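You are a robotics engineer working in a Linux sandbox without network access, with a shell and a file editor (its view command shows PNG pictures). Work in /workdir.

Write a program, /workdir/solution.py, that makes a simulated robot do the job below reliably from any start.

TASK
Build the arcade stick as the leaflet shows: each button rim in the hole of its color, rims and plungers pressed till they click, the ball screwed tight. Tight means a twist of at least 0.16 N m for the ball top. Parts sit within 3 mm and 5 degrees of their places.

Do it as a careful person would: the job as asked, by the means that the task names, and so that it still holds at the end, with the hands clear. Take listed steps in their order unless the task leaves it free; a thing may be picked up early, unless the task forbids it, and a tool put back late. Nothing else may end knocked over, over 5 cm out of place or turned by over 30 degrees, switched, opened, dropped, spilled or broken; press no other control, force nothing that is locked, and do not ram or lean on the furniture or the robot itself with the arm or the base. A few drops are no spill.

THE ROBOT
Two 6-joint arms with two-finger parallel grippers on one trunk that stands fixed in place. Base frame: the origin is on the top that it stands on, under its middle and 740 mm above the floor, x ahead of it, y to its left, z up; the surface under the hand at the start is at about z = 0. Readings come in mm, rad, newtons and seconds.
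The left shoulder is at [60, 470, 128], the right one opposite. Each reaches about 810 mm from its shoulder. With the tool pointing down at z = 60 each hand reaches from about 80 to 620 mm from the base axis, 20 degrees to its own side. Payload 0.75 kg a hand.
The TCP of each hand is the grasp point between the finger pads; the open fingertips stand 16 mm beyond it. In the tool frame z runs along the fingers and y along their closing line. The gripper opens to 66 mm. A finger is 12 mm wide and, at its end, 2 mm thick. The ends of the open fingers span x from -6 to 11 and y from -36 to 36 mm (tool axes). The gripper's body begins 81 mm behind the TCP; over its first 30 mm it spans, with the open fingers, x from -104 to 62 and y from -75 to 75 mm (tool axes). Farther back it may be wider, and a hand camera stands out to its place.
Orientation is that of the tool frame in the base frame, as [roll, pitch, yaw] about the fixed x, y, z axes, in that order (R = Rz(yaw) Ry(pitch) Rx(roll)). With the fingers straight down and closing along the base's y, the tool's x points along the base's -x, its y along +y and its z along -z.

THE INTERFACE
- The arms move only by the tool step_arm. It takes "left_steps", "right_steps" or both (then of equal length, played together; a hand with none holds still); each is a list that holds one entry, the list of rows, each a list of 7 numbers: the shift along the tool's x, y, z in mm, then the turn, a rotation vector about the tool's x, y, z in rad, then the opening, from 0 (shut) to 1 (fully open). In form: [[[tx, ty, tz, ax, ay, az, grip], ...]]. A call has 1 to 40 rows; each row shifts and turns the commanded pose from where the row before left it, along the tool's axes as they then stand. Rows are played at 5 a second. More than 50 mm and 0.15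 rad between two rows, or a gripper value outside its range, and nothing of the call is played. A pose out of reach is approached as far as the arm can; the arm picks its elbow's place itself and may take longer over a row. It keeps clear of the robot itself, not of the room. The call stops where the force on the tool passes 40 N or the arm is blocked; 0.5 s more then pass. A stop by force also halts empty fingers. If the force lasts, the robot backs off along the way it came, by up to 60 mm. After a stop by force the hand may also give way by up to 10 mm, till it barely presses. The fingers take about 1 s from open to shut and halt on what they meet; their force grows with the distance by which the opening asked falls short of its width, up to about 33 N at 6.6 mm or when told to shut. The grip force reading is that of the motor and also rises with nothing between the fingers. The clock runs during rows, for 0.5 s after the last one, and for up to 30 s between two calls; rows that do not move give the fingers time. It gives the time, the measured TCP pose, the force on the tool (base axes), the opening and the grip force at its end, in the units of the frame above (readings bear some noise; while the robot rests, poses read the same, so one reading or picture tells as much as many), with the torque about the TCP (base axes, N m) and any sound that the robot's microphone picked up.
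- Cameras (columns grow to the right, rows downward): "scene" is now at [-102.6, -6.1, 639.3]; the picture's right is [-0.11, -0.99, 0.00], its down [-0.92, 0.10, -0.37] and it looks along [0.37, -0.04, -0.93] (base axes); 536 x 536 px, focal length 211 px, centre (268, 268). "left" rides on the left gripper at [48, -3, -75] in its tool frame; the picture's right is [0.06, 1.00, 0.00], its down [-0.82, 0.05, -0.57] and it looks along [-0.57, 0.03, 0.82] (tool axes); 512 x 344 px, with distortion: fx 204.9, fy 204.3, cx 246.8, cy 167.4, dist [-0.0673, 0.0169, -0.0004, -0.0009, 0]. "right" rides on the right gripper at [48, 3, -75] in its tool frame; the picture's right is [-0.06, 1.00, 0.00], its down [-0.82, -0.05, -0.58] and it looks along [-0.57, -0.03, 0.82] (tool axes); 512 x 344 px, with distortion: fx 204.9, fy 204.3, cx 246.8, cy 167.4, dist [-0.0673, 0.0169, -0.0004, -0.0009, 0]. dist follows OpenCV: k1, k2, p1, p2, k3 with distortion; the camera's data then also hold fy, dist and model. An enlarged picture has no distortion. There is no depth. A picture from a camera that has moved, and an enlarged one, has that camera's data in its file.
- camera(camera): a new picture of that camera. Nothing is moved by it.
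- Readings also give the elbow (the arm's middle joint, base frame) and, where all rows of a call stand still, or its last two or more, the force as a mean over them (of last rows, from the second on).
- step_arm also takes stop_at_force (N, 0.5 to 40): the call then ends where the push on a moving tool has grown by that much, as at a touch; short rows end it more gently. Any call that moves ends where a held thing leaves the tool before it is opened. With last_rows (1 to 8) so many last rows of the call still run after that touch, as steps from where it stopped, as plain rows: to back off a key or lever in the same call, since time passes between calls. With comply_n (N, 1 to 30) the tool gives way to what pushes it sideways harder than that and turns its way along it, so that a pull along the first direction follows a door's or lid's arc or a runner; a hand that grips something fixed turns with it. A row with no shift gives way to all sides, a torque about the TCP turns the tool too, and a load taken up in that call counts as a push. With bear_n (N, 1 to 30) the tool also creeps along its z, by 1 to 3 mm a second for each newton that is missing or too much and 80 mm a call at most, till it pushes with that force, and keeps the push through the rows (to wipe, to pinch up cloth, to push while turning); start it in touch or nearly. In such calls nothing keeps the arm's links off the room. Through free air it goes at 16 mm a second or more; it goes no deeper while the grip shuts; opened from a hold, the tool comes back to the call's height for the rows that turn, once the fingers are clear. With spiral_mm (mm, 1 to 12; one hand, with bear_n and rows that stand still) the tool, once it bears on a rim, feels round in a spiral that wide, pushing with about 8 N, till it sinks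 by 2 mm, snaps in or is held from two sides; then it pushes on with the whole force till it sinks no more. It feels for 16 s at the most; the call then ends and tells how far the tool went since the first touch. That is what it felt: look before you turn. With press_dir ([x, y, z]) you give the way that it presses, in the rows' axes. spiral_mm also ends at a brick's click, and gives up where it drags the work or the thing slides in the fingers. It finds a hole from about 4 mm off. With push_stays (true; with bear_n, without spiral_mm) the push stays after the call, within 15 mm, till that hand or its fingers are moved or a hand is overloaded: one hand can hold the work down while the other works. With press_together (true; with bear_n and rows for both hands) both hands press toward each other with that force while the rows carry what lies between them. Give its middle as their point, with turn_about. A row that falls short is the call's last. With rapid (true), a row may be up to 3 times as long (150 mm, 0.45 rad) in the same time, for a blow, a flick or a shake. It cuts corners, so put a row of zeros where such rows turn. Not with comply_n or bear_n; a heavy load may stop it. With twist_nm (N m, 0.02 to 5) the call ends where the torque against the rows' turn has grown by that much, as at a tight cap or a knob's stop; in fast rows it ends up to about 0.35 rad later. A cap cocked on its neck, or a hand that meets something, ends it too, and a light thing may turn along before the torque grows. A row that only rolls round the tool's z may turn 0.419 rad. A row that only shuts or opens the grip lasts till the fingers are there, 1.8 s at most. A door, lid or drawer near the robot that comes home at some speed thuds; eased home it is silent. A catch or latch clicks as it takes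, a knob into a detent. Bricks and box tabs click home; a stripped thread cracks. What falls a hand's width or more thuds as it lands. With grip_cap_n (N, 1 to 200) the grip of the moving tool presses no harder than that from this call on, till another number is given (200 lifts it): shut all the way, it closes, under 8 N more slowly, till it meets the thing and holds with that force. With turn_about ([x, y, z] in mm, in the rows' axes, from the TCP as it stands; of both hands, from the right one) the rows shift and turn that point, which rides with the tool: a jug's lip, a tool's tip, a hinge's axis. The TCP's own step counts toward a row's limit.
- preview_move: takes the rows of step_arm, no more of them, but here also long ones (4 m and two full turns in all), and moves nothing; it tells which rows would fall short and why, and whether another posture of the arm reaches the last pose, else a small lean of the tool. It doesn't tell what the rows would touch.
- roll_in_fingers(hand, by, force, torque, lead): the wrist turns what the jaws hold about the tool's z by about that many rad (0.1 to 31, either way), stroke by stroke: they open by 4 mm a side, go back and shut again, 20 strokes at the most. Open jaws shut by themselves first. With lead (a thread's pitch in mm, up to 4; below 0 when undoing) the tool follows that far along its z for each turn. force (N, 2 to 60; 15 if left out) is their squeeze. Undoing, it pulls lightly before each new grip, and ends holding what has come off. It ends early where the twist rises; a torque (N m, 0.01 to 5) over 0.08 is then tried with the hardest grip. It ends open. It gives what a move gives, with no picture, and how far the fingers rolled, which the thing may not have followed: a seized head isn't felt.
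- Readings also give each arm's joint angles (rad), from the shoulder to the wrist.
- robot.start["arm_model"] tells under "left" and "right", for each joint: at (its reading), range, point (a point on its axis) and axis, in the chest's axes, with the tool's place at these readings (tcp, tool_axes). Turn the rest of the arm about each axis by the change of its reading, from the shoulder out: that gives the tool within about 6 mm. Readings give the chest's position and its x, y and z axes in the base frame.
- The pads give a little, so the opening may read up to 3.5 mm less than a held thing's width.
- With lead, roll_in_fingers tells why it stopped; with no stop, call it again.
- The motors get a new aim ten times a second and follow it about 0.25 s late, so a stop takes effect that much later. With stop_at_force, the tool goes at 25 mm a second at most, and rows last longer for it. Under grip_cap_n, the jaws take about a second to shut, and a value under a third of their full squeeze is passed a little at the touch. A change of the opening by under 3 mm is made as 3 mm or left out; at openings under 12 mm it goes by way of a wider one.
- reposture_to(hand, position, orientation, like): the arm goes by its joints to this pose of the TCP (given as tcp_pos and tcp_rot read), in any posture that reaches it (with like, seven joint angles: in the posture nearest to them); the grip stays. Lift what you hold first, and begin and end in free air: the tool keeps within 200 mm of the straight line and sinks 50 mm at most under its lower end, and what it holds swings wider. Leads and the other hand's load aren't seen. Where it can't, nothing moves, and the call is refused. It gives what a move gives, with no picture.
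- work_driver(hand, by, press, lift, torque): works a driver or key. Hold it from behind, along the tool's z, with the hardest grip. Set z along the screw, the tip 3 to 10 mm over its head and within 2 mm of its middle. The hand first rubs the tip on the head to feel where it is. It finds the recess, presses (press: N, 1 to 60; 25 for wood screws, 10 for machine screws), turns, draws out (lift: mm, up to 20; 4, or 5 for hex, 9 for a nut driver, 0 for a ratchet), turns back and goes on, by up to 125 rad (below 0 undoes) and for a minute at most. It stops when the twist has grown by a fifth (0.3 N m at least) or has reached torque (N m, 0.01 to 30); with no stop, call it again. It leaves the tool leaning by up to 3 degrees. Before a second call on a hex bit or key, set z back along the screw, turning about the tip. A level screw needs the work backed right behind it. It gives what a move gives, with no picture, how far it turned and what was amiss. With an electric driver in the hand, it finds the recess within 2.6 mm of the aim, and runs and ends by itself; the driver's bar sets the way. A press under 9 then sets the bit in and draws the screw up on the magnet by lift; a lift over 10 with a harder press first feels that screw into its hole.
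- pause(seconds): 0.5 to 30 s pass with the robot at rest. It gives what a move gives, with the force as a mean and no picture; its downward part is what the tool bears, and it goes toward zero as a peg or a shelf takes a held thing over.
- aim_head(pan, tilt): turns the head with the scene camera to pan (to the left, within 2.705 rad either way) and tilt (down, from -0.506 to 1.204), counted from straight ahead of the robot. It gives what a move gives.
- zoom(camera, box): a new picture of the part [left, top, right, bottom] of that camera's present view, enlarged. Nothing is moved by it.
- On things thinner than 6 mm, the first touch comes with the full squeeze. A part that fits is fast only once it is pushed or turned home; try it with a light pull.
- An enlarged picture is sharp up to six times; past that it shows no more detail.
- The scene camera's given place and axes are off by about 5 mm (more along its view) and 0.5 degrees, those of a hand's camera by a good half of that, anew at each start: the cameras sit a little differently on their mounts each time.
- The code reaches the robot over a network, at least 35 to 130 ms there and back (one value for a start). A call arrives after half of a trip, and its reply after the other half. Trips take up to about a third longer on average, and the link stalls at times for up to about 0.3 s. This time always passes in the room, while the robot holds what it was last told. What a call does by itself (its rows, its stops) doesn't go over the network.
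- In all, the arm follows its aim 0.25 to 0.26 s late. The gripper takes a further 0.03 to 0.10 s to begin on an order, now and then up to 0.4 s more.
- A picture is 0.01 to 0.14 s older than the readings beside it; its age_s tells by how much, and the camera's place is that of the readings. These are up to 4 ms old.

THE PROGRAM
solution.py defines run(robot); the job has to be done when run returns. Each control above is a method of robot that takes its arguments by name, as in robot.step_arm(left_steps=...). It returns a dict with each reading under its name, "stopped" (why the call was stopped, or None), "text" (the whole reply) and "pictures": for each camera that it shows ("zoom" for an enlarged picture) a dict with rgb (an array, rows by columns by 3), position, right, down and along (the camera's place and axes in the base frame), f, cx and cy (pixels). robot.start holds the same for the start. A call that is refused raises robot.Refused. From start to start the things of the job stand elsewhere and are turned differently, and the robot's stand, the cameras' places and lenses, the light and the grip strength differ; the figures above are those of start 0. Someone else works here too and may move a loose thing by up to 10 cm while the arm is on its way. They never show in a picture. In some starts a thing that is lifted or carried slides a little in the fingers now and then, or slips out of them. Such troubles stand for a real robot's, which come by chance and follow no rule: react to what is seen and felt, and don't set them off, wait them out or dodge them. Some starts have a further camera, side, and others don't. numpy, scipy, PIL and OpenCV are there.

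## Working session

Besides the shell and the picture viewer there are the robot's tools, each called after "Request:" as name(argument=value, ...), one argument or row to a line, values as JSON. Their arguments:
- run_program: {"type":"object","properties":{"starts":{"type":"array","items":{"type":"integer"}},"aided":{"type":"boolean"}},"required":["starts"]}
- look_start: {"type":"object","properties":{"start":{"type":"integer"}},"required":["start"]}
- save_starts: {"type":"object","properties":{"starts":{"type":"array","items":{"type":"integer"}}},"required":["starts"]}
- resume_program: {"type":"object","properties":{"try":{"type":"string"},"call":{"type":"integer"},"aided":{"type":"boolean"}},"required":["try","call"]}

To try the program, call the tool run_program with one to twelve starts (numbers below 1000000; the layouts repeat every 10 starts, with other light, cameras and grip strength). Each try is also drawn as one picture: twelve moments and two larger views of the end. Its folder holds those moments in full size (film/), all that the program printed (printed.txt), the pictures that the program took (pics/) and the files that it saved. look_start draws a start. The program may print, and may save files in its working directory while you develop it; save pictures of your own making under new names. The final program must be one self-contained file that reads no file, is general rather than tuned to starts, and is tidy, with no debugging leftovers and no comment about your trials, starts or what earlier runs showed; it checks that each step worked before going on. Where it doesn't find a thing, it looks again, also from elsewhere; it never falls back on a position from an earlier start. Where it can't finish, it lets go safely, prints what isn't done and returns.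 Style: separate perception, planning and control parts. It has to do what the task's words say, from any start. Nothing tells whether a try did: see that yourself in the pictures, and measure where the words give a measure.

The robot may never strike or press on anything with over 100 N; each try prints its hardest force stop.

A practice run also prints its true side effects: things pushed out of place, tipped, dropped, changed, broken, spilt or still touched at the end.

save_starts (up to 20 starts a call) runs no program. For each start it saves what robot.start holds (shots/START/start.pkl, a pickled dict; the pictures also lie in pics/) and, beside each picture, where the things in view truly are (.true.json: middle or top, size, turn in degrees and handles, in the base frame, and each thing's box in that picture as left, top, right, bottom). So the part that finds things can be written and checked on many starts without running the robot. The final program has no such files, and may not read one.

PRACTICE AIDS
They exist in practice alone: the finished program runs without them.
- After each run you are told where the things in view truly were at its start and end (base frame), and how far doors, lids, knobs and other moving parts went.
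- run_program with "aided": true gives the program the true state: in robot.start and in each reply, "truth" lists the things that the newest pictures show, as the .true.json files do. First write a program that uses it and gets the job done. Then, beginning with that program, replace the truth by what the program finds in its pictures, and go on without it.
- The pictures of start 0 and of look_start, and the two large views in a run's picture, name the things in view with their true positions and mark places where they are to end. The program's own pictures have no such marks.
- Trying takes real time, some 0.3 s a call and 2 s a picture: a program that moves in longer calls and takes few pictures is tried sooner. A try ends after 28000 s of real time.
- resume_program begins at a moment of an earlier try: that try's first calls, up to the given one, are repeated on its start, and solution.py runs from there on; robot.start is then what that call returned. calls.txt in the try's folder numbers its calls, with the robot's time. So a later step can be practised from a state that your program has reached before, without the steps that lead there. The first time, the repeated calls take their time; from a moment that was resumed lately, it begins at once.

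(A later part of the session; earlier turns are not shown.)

View /workdir/a.png

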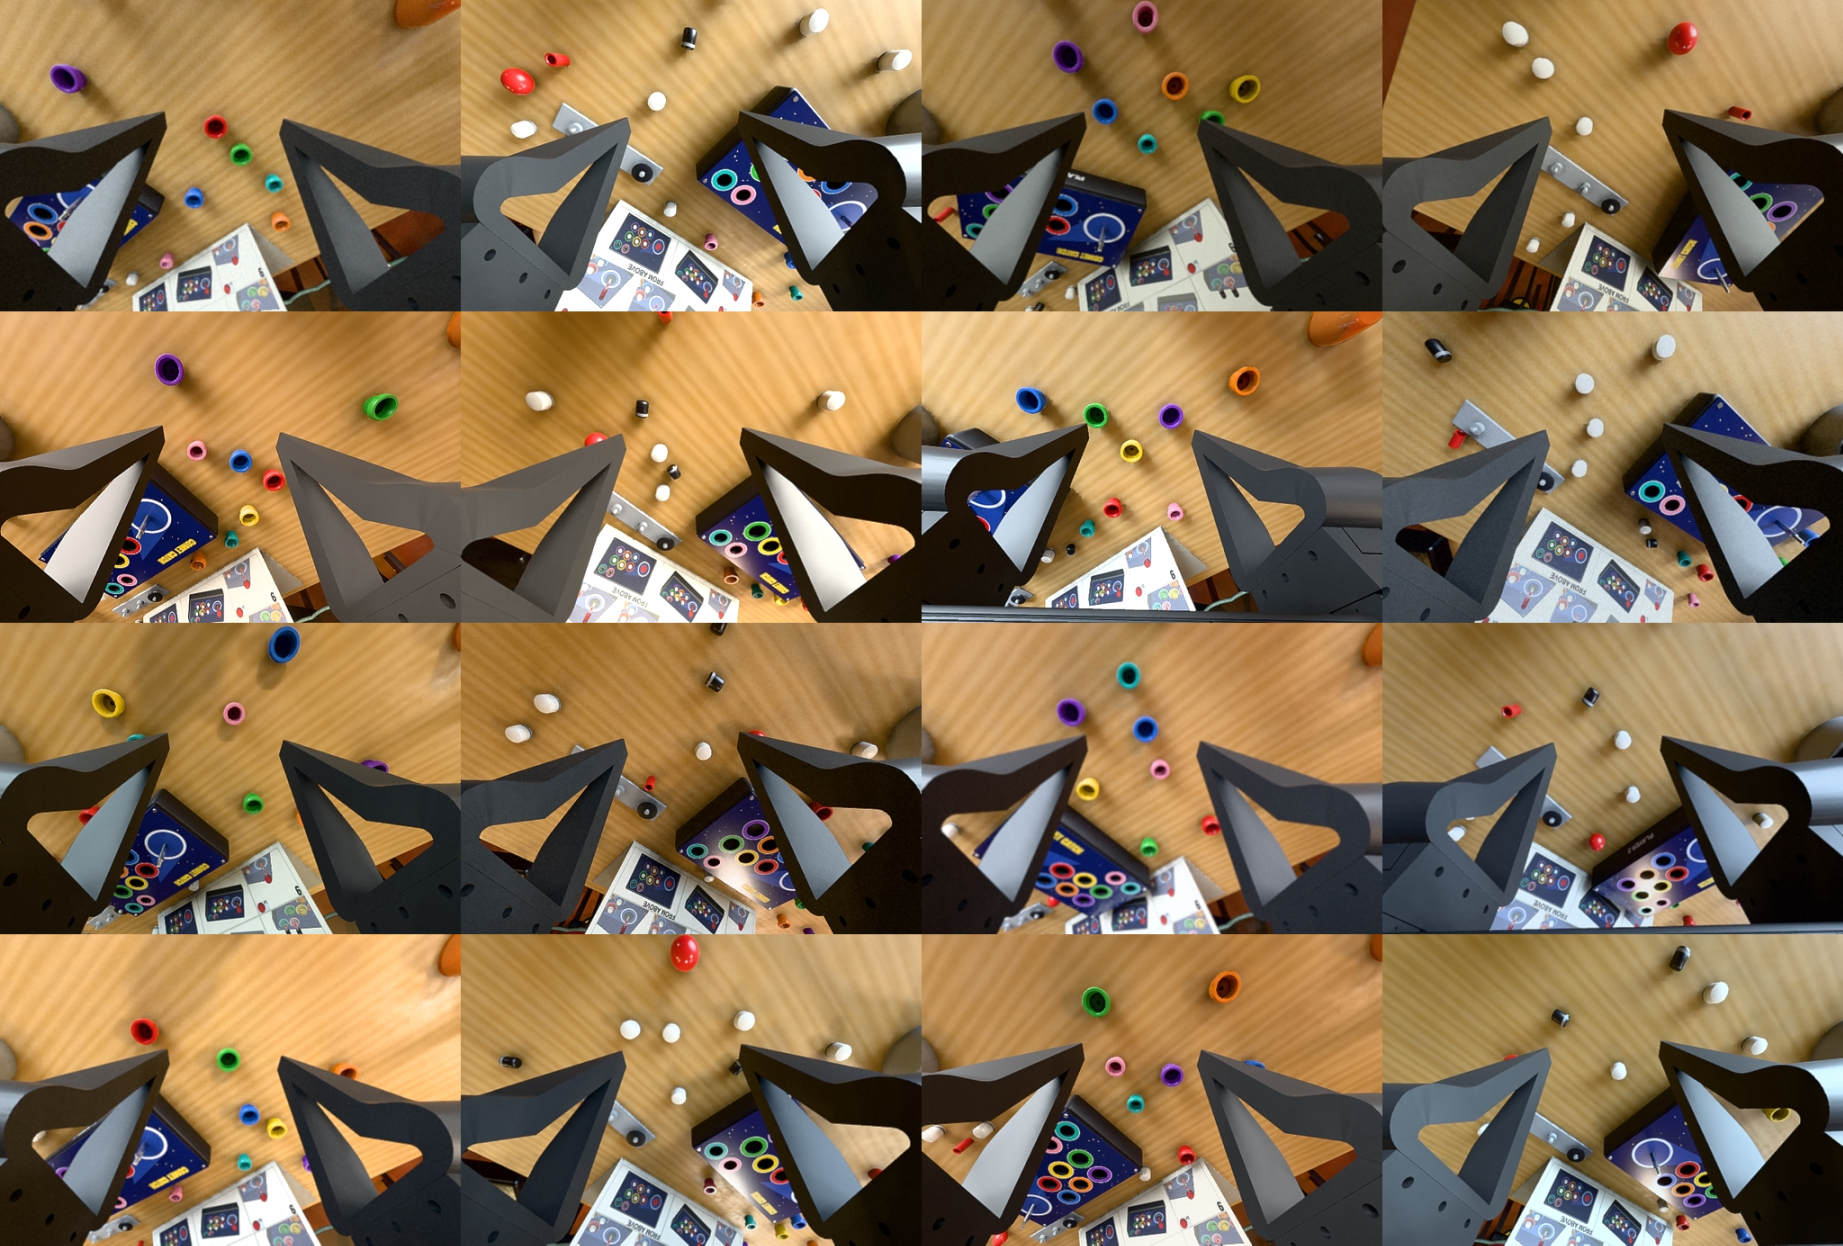

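```bash
cd /workdir && ls && wc -l src/*.py exp1.py exp2.py && cat build.sh && cat src/a_head.py src/b_kit.py src/c_view.py
```

```text
__pycache__
a.png
b.png
build.sh
c.png
cal.pkl
core.py
dev.py
exp1.py
exp2.py
fit1.pkl
fit1.py
m0.png
m1.png
montage.py
offl.py
pics
runs
shots
solution.py
src
start0
t_arm.py
t_cal.py
t_cal2.py
t_cal3.py
t_case.py
t_fing.py
t_fing2.py
t_multi.py
t_shape.py
t_sv.py
tile.py
   67 src/a_head.py
   17 src/b_kit.py
  198 src/c_view.py
  134 src/d_outline.py
  107 src/k_arm.py
  120 src/l_room.py
   74 src/p_hand.py
   57 exp1.py
   66 exp2.py
  840 total
#!/bin/bash
cd /workdir; cat src/[a-y]_*.py > core.py
"""Builds the arcade stick kit: rims, plungers, dust cover, sleeve and ball.

Lengths are in mm, angles in rad.  A pose is a 4 x 4 matrix.  The "world" is the base frame
as the case anchors it: each hand learns from its own pictures of the case how its true pose
differs from its readings.  The file has four parts: the kit, perception, planning, control.
"""
from dataclasses import dataclass, field

import cv2
import numpy as np
from scipy.optimize import least_squares
from scipy.spatial.transform import Rotation

UP = np.array([0.0, 0.0, 1.0])


def unit(v):
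    return np.asarray(v, float) / np.linalg.norm(v, axis=-1, keepdims=True)


def turn(vector):
    return cv2.Rodrigues(np.asarray(vector, float))[0]


def turn_vector(matrix):
    return Rotation.from_matrix(matrix).as_rotvec()


def pose(position=(0, 0, 0), axes=np.eye(3)):
    result = np.eye(4)
    result[:3, :3], result[:3, 3] = axes, position
    return result


def inverse(frame):
    return pose(-frame[:3, :3].T @ frame[:3, 3], frame[:3, :3].T)


def apply(frame, points):
    return np.asarray(points, float) @ frame[:3, :3].T + frame[:3, 3]


def nudge(frame, change):
    """The pose shifted by change[:3] and turned about its own origin by change[3:]."""
    return pose(frame[:3, 3] + change[:3], turn(change[3:]) @ frame[:3, :3])


def difference(frame, other):
    """The change that nudges the other pose onto this one."""
    return np.r_[frame[:3, 3] - other[:3, 3], turn_vector(frame[:3, :3] @ other[:3, :3].T)]


def wrap(angle):
    return (angle + np.pi) % (2 * np.pi) - np.pi


def heading(angle):
    return np.array([np.cos(angle), np.sin(angle), 0.0])


def azimuth(v):
    return float(np.arctan2(v[1], v[0]))


def read_tool(reply, side):
    axes = Rotation.from_euler("xyz", reply[side + "_tcp_rot"]).as_matrix()
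    return pose(reply[side + "_tcp_pos"], axes)


# ----------------------------------------------------------------------------------------------
# The kit.  The case's frame lies in the middle of its top, x toward the buttons, z up.
# ----------------------------------------------------------------------------------------------

CASE_TOP = 52.0
CASE_HALF = np.array([149.0, 91.0])
HOLES = {"teal": (112, 62), "pink": (68, 62), "green": (80, 8), "yellow": (32, 12),
         "red": (-16, 2), "purple": (76, -42), "orange": (28, -38), "blue": (-20, -48)}
SMALL = ("teal", "pink")
SHAFT = np.array([-97.0, -18.0, 0.0])
HUES = {"teal": 174, "pink": 340, "green": 118, "yellow": 50, "red": 3, "purple": 277,
        "orange": 27, "blue": 216}
# The white circles printed on the top: middle, radius, width of the line.
CIRCLES = [(xy, 19.0 if name in SMALL else 22.0, 1.2) for name, xy in HOLES.items()]
CIRCLES.append((SHAFT[:2], 34.5, 5.0))


# ----------------------------------------------------------------------------------------------
# Perception
# ----------------------------------------------------------------------------------------------

class View:
    """A picture, its lens, and the best known pose of its camera."""

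    def __init__(self, picture):
        self.rgb = np.asarray(picture["rgb"])[..., :3].astype(np.float32)
        self.size = np.array(self.rgb.shape[1::-1])
        self.focal = np.array([picture["f"], picture.get("fy") or picture["f"]], float)
        self.centre = np.array([picture["cx"], picture["cy"]], float)
        self.lens = np.array(picture["dist"], float) if "dist" in picture else np.zeros(5)
        axes = np.column_stack([picture[k] for k in ("right", "down", "along")])
        self.camera = pose(picture["position"], Rotation.from_matrix(axes).as_matrix())

    def project(self, points):
        """Pixels of the points; those behind or far beside the camera land off the picture."""
        local = apply(inverse(self.camera), points)
        xy = local[..., :2] / np.maximum(local[..., 2:], 1e-3)
        x, y = np.moveaxis(np.clip(xy, -2.5, 2.5), -1, 0)
        k1, k2, p1, p2 = self.lens[:4]
        rr = x * x + y * y
        grow = 1 + k1 * rr + k2 * rr * rr
        xy = np.stack([x * grow + 2 * p1 * x * y + p2 * (rr + 2 * x * x),
                       y * grow + p1 * (rr + 2 * y * y) + 2 * p2 * x * y], -1)
        return self.centre + self.focal * xy

    def rays(self, pixels):
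        """Directions in the world in which the pixels look."""
        xy = (np.asarray(pixels, float).reshape(-1, 1, 2) - self.centre) / self.focal
        xy = cv2.undistortPointsIter(xy, np.eye(3), self.lens, None, None, (3, 20, 1e-7))[:, 0]
        return np.column_stack([xy, np.ones(len(xy))]) @ self.camera[:3, :3].T

    def on_level(self, pixels, height):
        rays = self.rays(pixels)
        return self.camera[:3, 3] + rays * ((height - self.camera[2, 3]) / rays[:, 2:])

    def shows(self, pixels, border=1):
        return np.all((pixels > border) & (pixels < self.size - border), axis=-1)

    def sample(self, pixels, image=None):
        grid = (pixels - 0.5).astype(np.float32)
        return cv2.remap(self.rgb if image is None else image, grid, None, cv2.INTER_LINEAR,
                         borderMode=cv2.BORDER_REPLICATE)

    def scale(self, point):
        """Pixels to the mm at a point."""
        return self.focal[0] / max(apply(inverse(self.camera), point)[2], 1.0)


def box_around(view, points):
    """The part of the view that shows these points: of its shape, and a sixth of it at least."""
    if points is None:
        return [0, 0, *view.size.tolist()]
    pixels = np.clip(view.project(points), 0, view.size)
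    low, high = pixels.min(axis=0), pixels.max(axis=0)
    size = view.size * np.clip(np.max((high - low) / view.size), 1 / 6, 1)
    corner = np.clip((low + high - size) / 2, 0, view.size - size)
    return np.round(np.r_[corner, corner + size]).astype(int).tolist()


def hue_sat_val(rgb):
    return cv2.split(cv2.cvtColor(rgb.astype(np.float32) / 255, cv2.COLOR_RGB2HSV))


def ramp(x, low, high):
    return np.clip((x - low) / (high - low), 0, 1)


def hue_gap(hue, other):
    return np.abs((hue - other + 180) % 360 - 180)


def ring_kernel(inner, outer):
    span = np.arange(-int(outer) - 1, int(outer) + 2)
    radius = np.hypot(*np.meshgrid(span, span))
    kernel = ramp(radius, inner - 0.5, inner + 0.5) * ramp(radius, outer + 0.5, outer - 0.5)
    return (kernel / kernel.sum()).astype(np.float32)


def search_case(view, middle, reach, yaws):
    """Coarse pose of the case from its colored rings, and how many rings speak for it."""
    cell, pad = 2.0, 75
    count = int(reach / cell) + pad
    xs, ys = np.meshgrid(*[middle[i] + cell * np.arange(-count, count + 1) for i in (0, 1)])
    pixels = view.project(np.stack([xs, ys, np.full_like(xs, CASE_TOP)], -1))
    hue, sat, val = hue_sat_val(view.sample(pixels) * view.shows(pixels)[..., None])
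    votes = {}
    for name, own in HUES.items():
        member = ramp(hue_gap(hue, own), 30, 12) * ramp(sat, 0.1, 0.3) * ramp(val, 0.15, 0.35)
        radius = 19 if name in SMALL else 22
        ring = cv2.filter2D(member, -1, ring_kernel((radius - 6) / cell, (radius - 1) / cell))
        around = cv2.filter2D(member, -1, ring_kernel((radius + 1) / cell, (radius + 6) / cell))
        votes[name] = np.maximum(ring - around, 0)
    best, side = (-1.0, None), 2 * (count - pad) + 1
    for yaw in yaws:
        axes, total = turn(UP * yaw), 0
        for name, xy in HOLES.items():
            col, row = pad + np.round(axes[:2, :2] @ xy / cell).astype(int)
            total = total + votes[name][row:row + side, col:col + side]
        row, col = np.unravel_index(np.argmax(total), total.shape)
        if total[row, col] > best[0]:
            at = row + pad, col + pad
            best = float(total[row, col]), pose([xs[at], ys[at], CASE_TOP], axes)
    return best[1], best[0]


def peak_of(scores):
    """For each row, the place of its highest score, to a fraction of a step."""
    rows = np.arange(len(scores))
    at = np.clip(np.argmax(scores, axis=1), 1, scores.shape[1] - 2)
    before, top, after = (scores[rows, at + k] for k in (-1, 0, 1))
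    inside = (top >= before) & (top >= after)
    bend = np.minimum(before - 2 * top + after, -1e-9)
    return at + np.clip(0.5 * (before - after) / bend, -0.5, 0.5), np.where(inside, top, -np.inf)


def trace_circles(view, case, slack):
    """Pixels on the printed white circles near where they should be, with each one's circle."""
    step = 0.1
    white = view.rgb.min(axis=2)
    found, owners = [], []
    for middle, radius, width in CIRCLES:
        angles = np.linspace(0, 2 * np.pi, int(radius * 2.5), endpoint=False)
        spokes = np.stack([np.cos(angles), np.sin(angles), 0 * angles], -1)
        flank = int((width / 2 + 1.3) / step)
        reach = int(slack / step) + flank + 8
        offsets = step * np.arange(-reach, reach + 1)
        origin = np.r_[middle, 0]
        pixels = view.project(apply(case, origin + spokes[:, None] * (radius + offsets)[:, None]))
        seen = view.shows(pixels).all(axis=1)
        if seen.sum() < 5:
            continue
        profile = view.sample(pixels[seen], white)
        line = cv2.blur(profile, (int(width / step) | 1, 1))[:, flank + 8:-flank - 8]
        ground = cv2.blur(profile, (11, 1))
        sides = np.maximum(ground[:, 8:-2 * flank - 8], ground[:, 2 * flank + 8:-8])
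        at, _ = peak_of(line)
        index = np.arange(len(at)), np.round(at).astype(int)
        good = (line - sides)[index] > np.maximum(10, 0.15 * line[index])
        good &= (at > 1) & (at < line.shape[1] - 2)
        radii = radius + offsets[flank + 8] + step * at[good]
        found.append(view.project(apply(case, origin + spokes[seen][good] * radii[:, None])))
        owners.append(np.tile(np.r_[middle, radius], (good.sum(), 1)))
    if not found:
        return np.zeros((0, 2)), np.zeros((0, 3))
    return np.concatenate(found), np.concatenate(owners)


def circle_misses(camera, rays, owners):
    """How far off their circles these rays of a camera meet the top, in the case's frame."""
    along = rays @ camera[:3, :3].T
    hits = camera[:2, 3] - along[:, :2] * (camera[2, 3] / along[:, 2:])
    return np.linalg.norm(hits - owners[:, :2], axis=1) - owners[:, 2]


def fit_case(view, guess, shift=3.0, tilt=0.02, slacks=(3.5, 2.0, 1.0)):
    """The case's pose as the view sees it, and the number of points that lie on its circles.

    Shift and tilt tell how far off the guess is likely to be."""
    eye = view.camera[:3, 3]
    spread = np.r_[[shift] * 3, [tilt] * 3]
    case, change, fitting = guess, np.zeros(6), 0
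    grain = max(0.06, 0.15 / view.scale(guess[:3, 3]))

    def moved(change):
        return pose(eye + change[:3], turn(change[3:])) @ pose(-eye) @ guess

    for slack in slacks:
        pixels, owners = trace_circles(view, case, slack)
        if len(pixels) < 25:
            return guess, 0
        rays = view.rays(pixels) @ view.camera[:3, :3]

        def misses(change):
            return circle_misses(inverse(moved(change)) @ view.camera, rays, owners)

        soft = max(slack / 5, 1.5 * grain)
        change = robust_fit(misses, change, spread, soft, 3 * grain)
        case = moved(change)
        fitting = int(np.sum(np.abs(misses(change)) < 3.5 * grain))
    return case, fitting


def robust_fit(misses, start, spread, soft, noise, rounds=6):
    """Least squares that heeds misses beyond soft ever less; spread is a prior around zero."""
    x = np.array(start, float)
    for _ in range(rounds):
        now = misses(x)
        slopes = np.column_stack([(misses(x + 1e-3 * step) - now) / 1e-3
                                  for step in np.diag(spread)])
        weighted = slopes.T / (1 + (now / soft) ** 2) / noise ** 2
        x -= spread * np.linalg.solve(weighted @ slopes + np.eye(len(x)),
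                                      weighted @ now + x / spread)
    return x
```

```bash
cd /workdir && cat src/d_outline.py src/k_arm.py
```

```text
def across(axis):
    """Two unit vectors at right angles to the axis and to each other."""
    first = unit(np.cross(axis, np.eye(3)[np.argmin(np.abs(axis))]))
    return first, np.cross(axis, first)


def upright(foot, axis=UP):
    """The pose of a round part from the middle of its foot and its axis."""
    axis = unit(axis)
    return pose(foot, np.column_stack([*across(axis), axis]))


def circle(radius, height, count=48):
    angles = np.linspace(0, 2 * np.pi, count, endpoint=False)
    return np.stack([radius * np.cos(angles), radius * np.sin(angles), 0 * angles + height], -1)


def hull_of(view, frame, piece):
    """Corners of a convex piece's silhouette: in the part's frame, and in pixels."""
    points = np.concatenate([circle(r, h) for r, h in piece])
    pixels = view.project(apply(frame, points))
    order = cv2.convexHull(pixels.astype(np.float32), returnPoints=False)[:, 0]
    return points[order], pixels[order]


def within(hull, pixels, margin=0.0):
    contour = hull.astype(np.float32)
    return np.array([cv2.pointPolygonTest(contour, (float(u), float(v)), True) > margin
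                     for u, v in pixels], bool)


def along_loop(points, pixels, count):
    """Evenly spaced points on a closed line, with the line's normals in the picture."""
    points, pixels = np.vstack([points, points[:1]]), np.vstack([pixels, pixels[:1]])
    sides = np.diff(pixels, axis=0)
    lengths = np.maximum(np.linalg.norm(sides, axis=1), 1e-9)
    run = np.r_[0, np.cumsum(lengths)]
    stations = (np.arange(count) + 0.5) * run[-1] / count
    side = np.searchsorted(run, stations) - 1
    share = ((stations - run[side]) / lengths[side])[:, None]
    return (points[side] * (1 - share) + points[side + 1] * share,
            sides[side][:, ::-1] * [1, -1] / lengths[side, None])


def outline(view, shape, frame):
    """Points of the part (in its own frame) on the edges that the view should show; normals."""
    hulls = [hull_of(view, frame, piece) for piece in shape.pieces]
    points, normals = [], []
    for k, (corners, pixels) in enumerate(hulls):
        spots, sides = along_loop(corners, pixels, 72)
        keep = np.ones(len(spots), bool)
        for _, other in hulls[:k] + hulls[k + 1:]:
            keep &= ~within(other, view.project(apply(frame, spots)))
        points.append(spots[keep])
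        normals.append(sides[keep])
    eye = apply(inverse(frame), view.camera[:3, 3])
    for radius, height, face in shape.creases:
        ring = circle(radius, height)
        spots, sides = along_loop(ring, view.project(apply(frame, ring)), 36)
        facing = np.column_stack([face[0] * spots[:, :2] / radius, np.full(len(spots), face[1])])
        sight = eye - spots
        keep = np.sum(facing * sight, axis=1) > 0.2 * np.linalg.norm(sight, axis=1)
        points.append(spots[keep])
        normals.append(sides[keep])
    return np.concatenate(points), np.concatenate(normals)


class Edges:
    """The color steps in a view."""

    def __init__(self, view, blur=1.0):
        self.view = view
        smooth = cv2.GaussianBlur(16 * np.sqrt(view.rgb + 8), (0, 0), blur)
        self.du = cv2.Sobel(smooth, cv2.CV_32F, 1, 0) * (blur / 8)
        self.dv = cv2.Sobel(smooth, cv2.CV_32F, 0, 1) * (blur / 8)

    def strength(self, pixels, normals):
        """How strongly the color steps across, and not along, a line with these normals."""
        du, dv = self.view.sample(pixels, self.du), self.view.sample(pixels, self.dv)
        nu, nv = normals[:, 0, None, None], normals[:, 1, None, None]
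        step = np.linalg.norm(du * nu + dv * nv, axis=-1)
        step -= np.linalg.norm(du * nv - dv * nu, axis=-1)
        return np.maximum(step, 0) * self.view.shows(pixels)

    def best_shift(self, pixels, normals, reach):
        """The shift in the picture that lays most of these edge points on edges."""
        span = np.linspace(-reach, reach, 2 * int(min(reach, 22)) + 1)
        shifts = np.stack(np.meshgrid(span, span), -1).reshape(-1, 2)
        steps = self.strength(pixels[:, None] + shifts, normals)
        score = np.mean(steps / (steps + 4), axis=0)
        score *= 1 - 0.1 * np.sum(shifts ** 2, axis=1) / reach ** 2
        return shifts[np.argmax(score)]

    def nearest(self, pixels, normals, reach):
        """For each point, the pixel of the best edge along its normal, and if there is one."""
        offsets = np.linspace(-reach, reach, 4 * int(reach + 1) + 1)
        steps = self.strength(pixels[:, None] + normals[:, None] * offsets[:, None], normals)
        at, top = peak_of(steps * (1 - 0.5 * (offsets / reach) ** 2))
        offset = np.interp(at, np.arange(len(offsets)), offsets)
        return pixels + normals * offset[:, None], top > 1.2


def fit_edges(view, trace, guess, freedom, reach):
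    """Moves a pose till the edges of a thing lie on those in the view.

    trace(pose) gives the thing's edge points in its own frame and their normals in the picture.
    Each row of freedom is a likely change of the pose; reach is how far off it may be, in mm.
    Gives the pose and the share of the edge points that found their edge."""
    scale = view.scale(guess[:3, 3])
    freedom = np.array(freedom, float)
    x = np.zeros(len(freedom))
    points, normals = trace(guess)
    pixels = view.project(apply(guess, points))
    rough = Edges(view, max(1.0, reach * scale / 22))
    aims = pixels + rough.best_shift(pixels, normals, reach * scale)
    edges, found = Edges(view), np.ones(len(points), bool)

    def misses(x):
        now = view.project(apply(nudge(guess, x @ freedom), points[found]))
        return np.sum((now - aims[found]) * normals[found], axis=1)

    noise = max(0.25 * scale, 0.6)
    x = robust_fit(misses, x, np.ones(len(x)), reach * scale, noise)
    for slack in (1.8, 1.2, 0.8, 0.6):
        frame = nudge(guess, x @ freedom)
        points, normals = trace(frame)
        search = max(slack * scale, 2.0)
        aims, found = edges.nearest(view.project(apply(frame, points)), normals, search)
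        if found.sum() < 10:
            return guess, 0.0
        x = robust_fit(misses, x, np.ones(len(x)), search / 4, noise, rounds=4)
    return nudge(guess, x @ freedom), float(np.sum(np.abs(misses(x)) < 1.2 * noise) / len(points))


# ----------------------------------------------------------------------------------------------
# Planning
# ----------------------------------------------------------------------------------------------

def facing(yaw, lean=0.0):
    """Tool axes with the fingers down and the camera looking toward yaw; lean tips them that way."""
    return turn(UP * yaw) @ turn([0, -lean, 0]) @ np.diag([-1.0, 1, -1])


def tools_at(point, local, yaws, leans):
    """For all these yaws and leans, the poses that put a point of the tool's frame on a point."""
    turned = [facing(yaw, lean) for lean in leans for yaw in yaws]
    return np.array([pose(point - axes @ local, axes) for axes in turned])


def raised(tools, height):
    return pose(UP * height) @ tools


def angle_between(first, second):
    return np.arccos(np.clip(np.sum(first * second, axis=-1), -1, 1))


class Arm:
    """An arm's geometry, and how its true pose differs from its readings.

    The errors are six joint offsets, the camera's shift and turn, the base's shift and tilt."""

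    SPREAD = np.r_[[0.03] * 3, [0.06] * 3, [3.5] * 3, [0.006] * 3, [15.0] * 3, [0.008] * 2]

    def __init__(self, start, side):
        model = start["arm_model"][side]
        joints = np.array([*(model["point"][k] for k in (1, 3, 5)), model["tcp"]])
        self.links = np.linalg.norm(np.diff(joints, axis=0), axis=1)
        self.shoulder = joints[0] + start["chest position"]
        self.mount = inverse(read_tool(start, side)) @ View(start["pictures"][side]).camera
        self.errors = np.zeros(len(self.SPREAD))

    @property
    def base(self):
        return nudge(pose(self.shoulder), np.r_[self.errors[12:], 0]) @ pose(-self.shoulder)

    @property
    def foot(self):
        return apply(self.base, self.shoulder) * [1, 1, 0]

    def joints(self, tools):
        """A point on each of the six joints' axes, and their directions, with the elbow up."""
        upper, fore, hand = self.links
        along = tools[..., :3, 2]
        wrist = tools[..., :3, 3] - hand * along
        span = wrist - self.shoulder
        stretch = np.linalg.norm(span, axis=-1, keepdims=True)
        out = unit(span * [1, 1, 0])
        rise = np.arcsin(span[..., 2:] / stretch) + np.arccos(
            np.clip((upper ** 2 + stretch ** 2 - fore ** 2) / (2 * upper * stretch), -1, 1))
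        elbow = self.shoulder + upper * (np.cos(rise) * out + np.sin(rise) * UP)
        normal, forearm = np.cross(UP, out), unit(wrist - elbow)
        return ([self.shoulder, self.shoulder, elbow, wrist, wrist, wrist],
                [UP, normal, normal, forearm, unit(np.cross(forearm, along)), along])

    def bends(self, tools):
        """Stretch, forearm roll, wrist pitch and wrist roll at these true poses."""
        tools = inverse(self.base) @ tools
        pivots, (_, normal, _, forearm, hinge, along) = self.joints(tools)
        closing = tools[..., :3, 1]
        return (np.linalg.norm(pivots[3] - self.shoulder, axis=-1),
                np.arctan2(np.sum(np.cross(normal, hinge) * forearm, -1), np.sum(normal * hinge, -1)),
                angle_between(forearm, along),
                np.arctan2(np.sum(np.cross(hinge, closing) * along, -1), np.sum(hinge * closing, -1)))

    def strain(self, tools):
        """A cost of these poses: none in the middle of the joints' ranges, BARRED at their ends."""
        stretch, twist, pitch, roll = self.bends(tools)
        used = np.max([ramp(stretch, 520, 594), ramp(stretch, 240, 165), ramp(pitch, 0.65, 0.28),
                       ramp(pitch, 1.75, 2.05), ramp(np.abs(twist), 0.7, 1.9),
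                       ramp(np.abs(roll), 2.45, 2.85)], axis=0)
        return np.where(used < 1, 3 * used ** 2, BARRED)

    def offset(self, tool, offsets):
        for pivot, axis, angle in reversed(list(zip(*self.joints(tool), offsets))):
            spin = turn(axis * angle)
            tool = pose(pivot - spin @ pivot, spin) @ tool
        return tool

    def true(self, reading):
        return self.base @ self.offset(reading, self.errors[:6])

    def reading_for(self, tool):
        return self.offset(inverse(self.base) @ tool, -self.errors[:6])

    def camera(self, tool):
        return tool @ pose(self.errors[6:9], turn(self.errors[9:12])) @ self.mount

    def calibrate(self, case, sightings):
        """Fits the errors to sightings of the case's circles; gives each one's typical miss."""
        def misses(errors):
            self.errors = errors
            return [circle_misses(inverse(case) @ self.camera(self.true(reading)), rays, owners)
                    for reading, rays, owners in sightings]

        for soft in (20.0, 2.0, 0.3):
            self.errors = robust_fit(lambda errors: np.concatenate(misses(errors)), self.errors,
                                     self.SPREAD, soft, 0.6)
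        return [float(np.median(np.abs(each))) for each in misses(self.errors)]
```

```bash
cd /workdir && cat src/l_room.py src/p_hand.py
```

```text
BARRED = 1000.0
PINCH = np.array([4.0, 0.0, 12.0])   # where the ends of the pads hold a part, in the tool's frame
TIPS = np.array([4.0, 0.0, 16.0])


def box_points(low, high, step):
    spans = [np.linspace(a, b, int((b - a) / step) + 2) for a, b in zip(low, high)]
    return np.stack(np.meshgrid(*spans), -1).reshape(-1, 3)


def finger_points(gap):
    """Points on the fingers when they stand this far apart, in the tool's frame."""
    points = []
    for back in (0, 4, 8, 14, 20, 28, 36, 46, 58, 70, 85):
        near, far = 9 + 0.19 * back, -1 - 0.38 * back
        thick, thin = 2 + min(0.47 * back, 26), 2 + 0.11 * back
        for x, y in ((near, 0), (near, thick), (far, thin), ((near + far) / 2, (thick + thin) / 2)):
            points += [(x, sign * (gap / 2 + y), 16 - back) for sign in (-1, 1)]
    return np.array(points)


BODY_POINTS = np.vstack([box_points((-45, -75, -125), (40, 75, -81), 28),
                         box_points((-104, -25, -111), (-60, 25, -81), 28),
                         box_points((-115, -25, -160), (-115, 25, -111), 28),
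                         box_points((-35, -35, -235), (35, 35, -160), 45),
                         [(x, y, z) for x, z in ((65, -63), (78, -82), (48, -75), (60, -120))
                          for y in (-24, 0, 24)]])


class Heights:
    """How high things stand on the table, on a grid."""

    CELL, CORNER, SHAPE = 2.0, np.array([-250.0, -800.0]), (525, 800)

    def __init__(self):
        self.map = np.zeros(self.SHAPE, np.float32)
        self.grown = {}

    @classmethod
    def cells(cls, points):
        return (np.asarray(points)[..., :2] - cls.CORNER) / cls.CELL

    @classmethod
    def places(cls):
        rows, cols = np.indices(cls.SHAPE)
        return np.stack([cls.CORNER[0] + cls.CELL * rows, cls.CORNER[1] + cls.CELL * cols,
                         0.0 * rows], -1)

    def add(self, points, height=None):
        """Adds a convex thing by points on it."""
        corners = cv2.convexHull(np.round(8 * self.cells(points)[:, ::-1]).astype(np.int32))
        layer = np.zeros_like(self.map)
        cv2.fillConvexPoly(layer, corners, float(height or np.max(points[:, 2])), shift=3)
        np.maximum(self.map, layer, out=self.map)

    def around(self, margin):
        """The map with all things made wider by the margin."""
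        steps = round(margin / self.CELL)
        if steps == 0:
            return self.map
        if steps not in self.grown:
            shape = cv2.MORPH_RECT if steps % 5 in (2, 4) else cv2.MORPH_CROSS
            self.grown[steps] = cv2.dilate(self.around((steps - 1) * self.CELL),
                                           cv2.getStructuringElement(shape, (3, 3)))
        return self.grown[steps]

    def gaps(self, points, margin):
        """How far the points are above the widened things."""
        cells = np.clip(np.round(self.cells(points)).astype(int), 0, np.array(self.SHAPE) - 1)
        return points[..., 2] - self.around(margin)[cells[..., 0], cells[..., 1]]

    def crowding(self, tools, local, margins):
        """A cost of these poses for points of the tool: BARRED within the first of the margins
        (sideways, upward), less within the others."""
        points = local @ tools[:, :3, :3].transpose(0, 2, 1) + tools[:, None, :3, 3]
        return sum(cost * (self.gaps(points, side).min(axis=1) < above)
                   for cost, (side, above) in zip((BARRED, 4, 1), margins))


CLOSE = ((2, 0.4), (4, 0.4), (8, 0.4))
CLEAR = ((6, 4), (16, 9), (30, 20))
WIDE = ((8, 12), (20, 24), (34, 34))


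def glide(first, last, step=30.0, long_way=False):
    """Poses on the straight way to the last one, turning about the vertical as asked."""
    spin = wrap(azimuth(last[:3, 1]) - azimuth(first[:3, 1]))
    spin -= long_way * np.copysign(2 * np.pi, spin)
    tip = turn_vector(first[:3, :3].T @ turn(-UP * spin) @ last[:3, :3])
    shift = last[:3, 3] - first[:3, 3]
    count = int(max(np.linalg.norm(shift) / step, np.linalg.norm([spin, *tip]) / 0.115)) + 1
    return [pose(first[:3, 3] + share * shift,
                 turn(UP * spin * share) @ first[:3, :3] @ turn(tip * share))
            for share in np.arange(1, count + 1) / count]


def plan_route(arm, room, local, first, last):
    """The cheapest of several ways between two poses, and its cost."""
    inward = -np.sign(arm.foot[1])
    lowest = max(first[2, 3], last[2, 3])
    ways = [([first, last], False)]
    for height in [lowest] + [z for z in (110, 140, 175, 220) if z > lowest + 10]:
        start, end = (raised(tool, height - tool[2, 3]) for tool in (first, last))
        ways += [([first, start, end, last], long_way) for long_way in (False, True)]
        for bearing in (0.3, 0.8):
            place = arm.foot + 310 * heading(inward * bearing) + UP * height
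            via = pose(place, facing(inward * bearing))
            ways += [([first, start, via, end, last], False), ([first, via, last], False)]
    best = (np.inf, None)
    for corners, long_way in ways:
        route = []
        for a, b in zip(corners, corners[1:]):
            if np.abs(a - b).max() > 1e-6:
                route += glide(a, b, long_way=long_way and a is corners[1]) + [b]
        tools = np.array(route or [last])
        cost = np.sum(0.2 * arm.strain(tools) + room.crowding(tools, local, WIDE) + 0.3)
        best = min(best, (cost, tools), key=lambda way: way[0])
    return best[1], best[0]


# ----------------------------------------------------------------------------------------------
# Control
# ----------------------------------------------------------------------------------------------

class Trouble(Exception):
    """A step did not work."""


class Hand:
    """Moves one arm to true poses, and takes pictures with its camera."""

    SPAN = 66.0

    def __init__(self, robot, side):
        self.robot, self.side = robot, side
        self.arm = Arm(robot.start, side)
        self.lens = View(robot.start["pictures"][side])
        self.gap = self.SPAN
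        self.note(robot.start)
        self.command = self.reading
        self.adrift = True

    def note(self, reply):
        self.reply = reply
        self.reading = read_tool(reply, self.side)
        self.width = reply[self.side + "_gripper_width"]
        self.force = np.array(reply[self.side + "_ft_force"], float)

    @property
    def tool(self):
        return self.arm.true(self.reading)

    def play(self, aims, **options):
        """Leads the command through these poses; tells if it got to the end."""
        for at in range(0, len(aims), 40):
            rows = []
            for aim in aims[at:at + 40]:
                step, self.command = inverse(self.command) @ aim, aim
                rows.append([*step[:3, 3].tolist(), *turn_vector(step[:3, :3]).tolist(),
                             self.gap / self.SPAN])
            self.note(self.robot.step_arm(**{self.side + "_steps": [rows]}, **options))
            if self.reply["stopped"] or "short by" in self.reply["text"]:
                self.command = self.reading
                self.adrift = True
                return False
        return True

    def anchor(self):
        """In free air: makes the robot's commanded pose and the one kept here the same again."""
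        if self.adrift:
            angles = Rotation.from_matrix(self.command[:3, :3]).as_euler("xyz")
            self.note(self.robot.reposture_to(
                hand=self.side, position=self.command[:3, 3].tolist(), orientation=angles.tolist(),
                like=list(self.reply[self.side + "_joint angles"])))
            self.adrift = False

    def follow(self, tools):
        aims = [self.arm.reading_for(tool) for tool in tools]
        return self.play(glide(self.command, aims[0], 40) + aims[1:])

    def set_gap(self, gap):
        self.gap = float(np.clip(gap, 0, self.SPAN))
        self.play([self.command])

    def look(self, points=None):
        """An enlarged picture that takes in these points, or the whole view."""
        self.lens.camera = self.arm.camera(self.tool)
        picture = self.robot.zoom(camera=self.side, box=box_around(self.lens, points))
        view = View(picture["pictures"]["zoom"])
        view.reading = view.camera @ inverse(self.arm.mount)
        view.camera = self.arm.camera(self.arm.true(view.reading))
        return view
```

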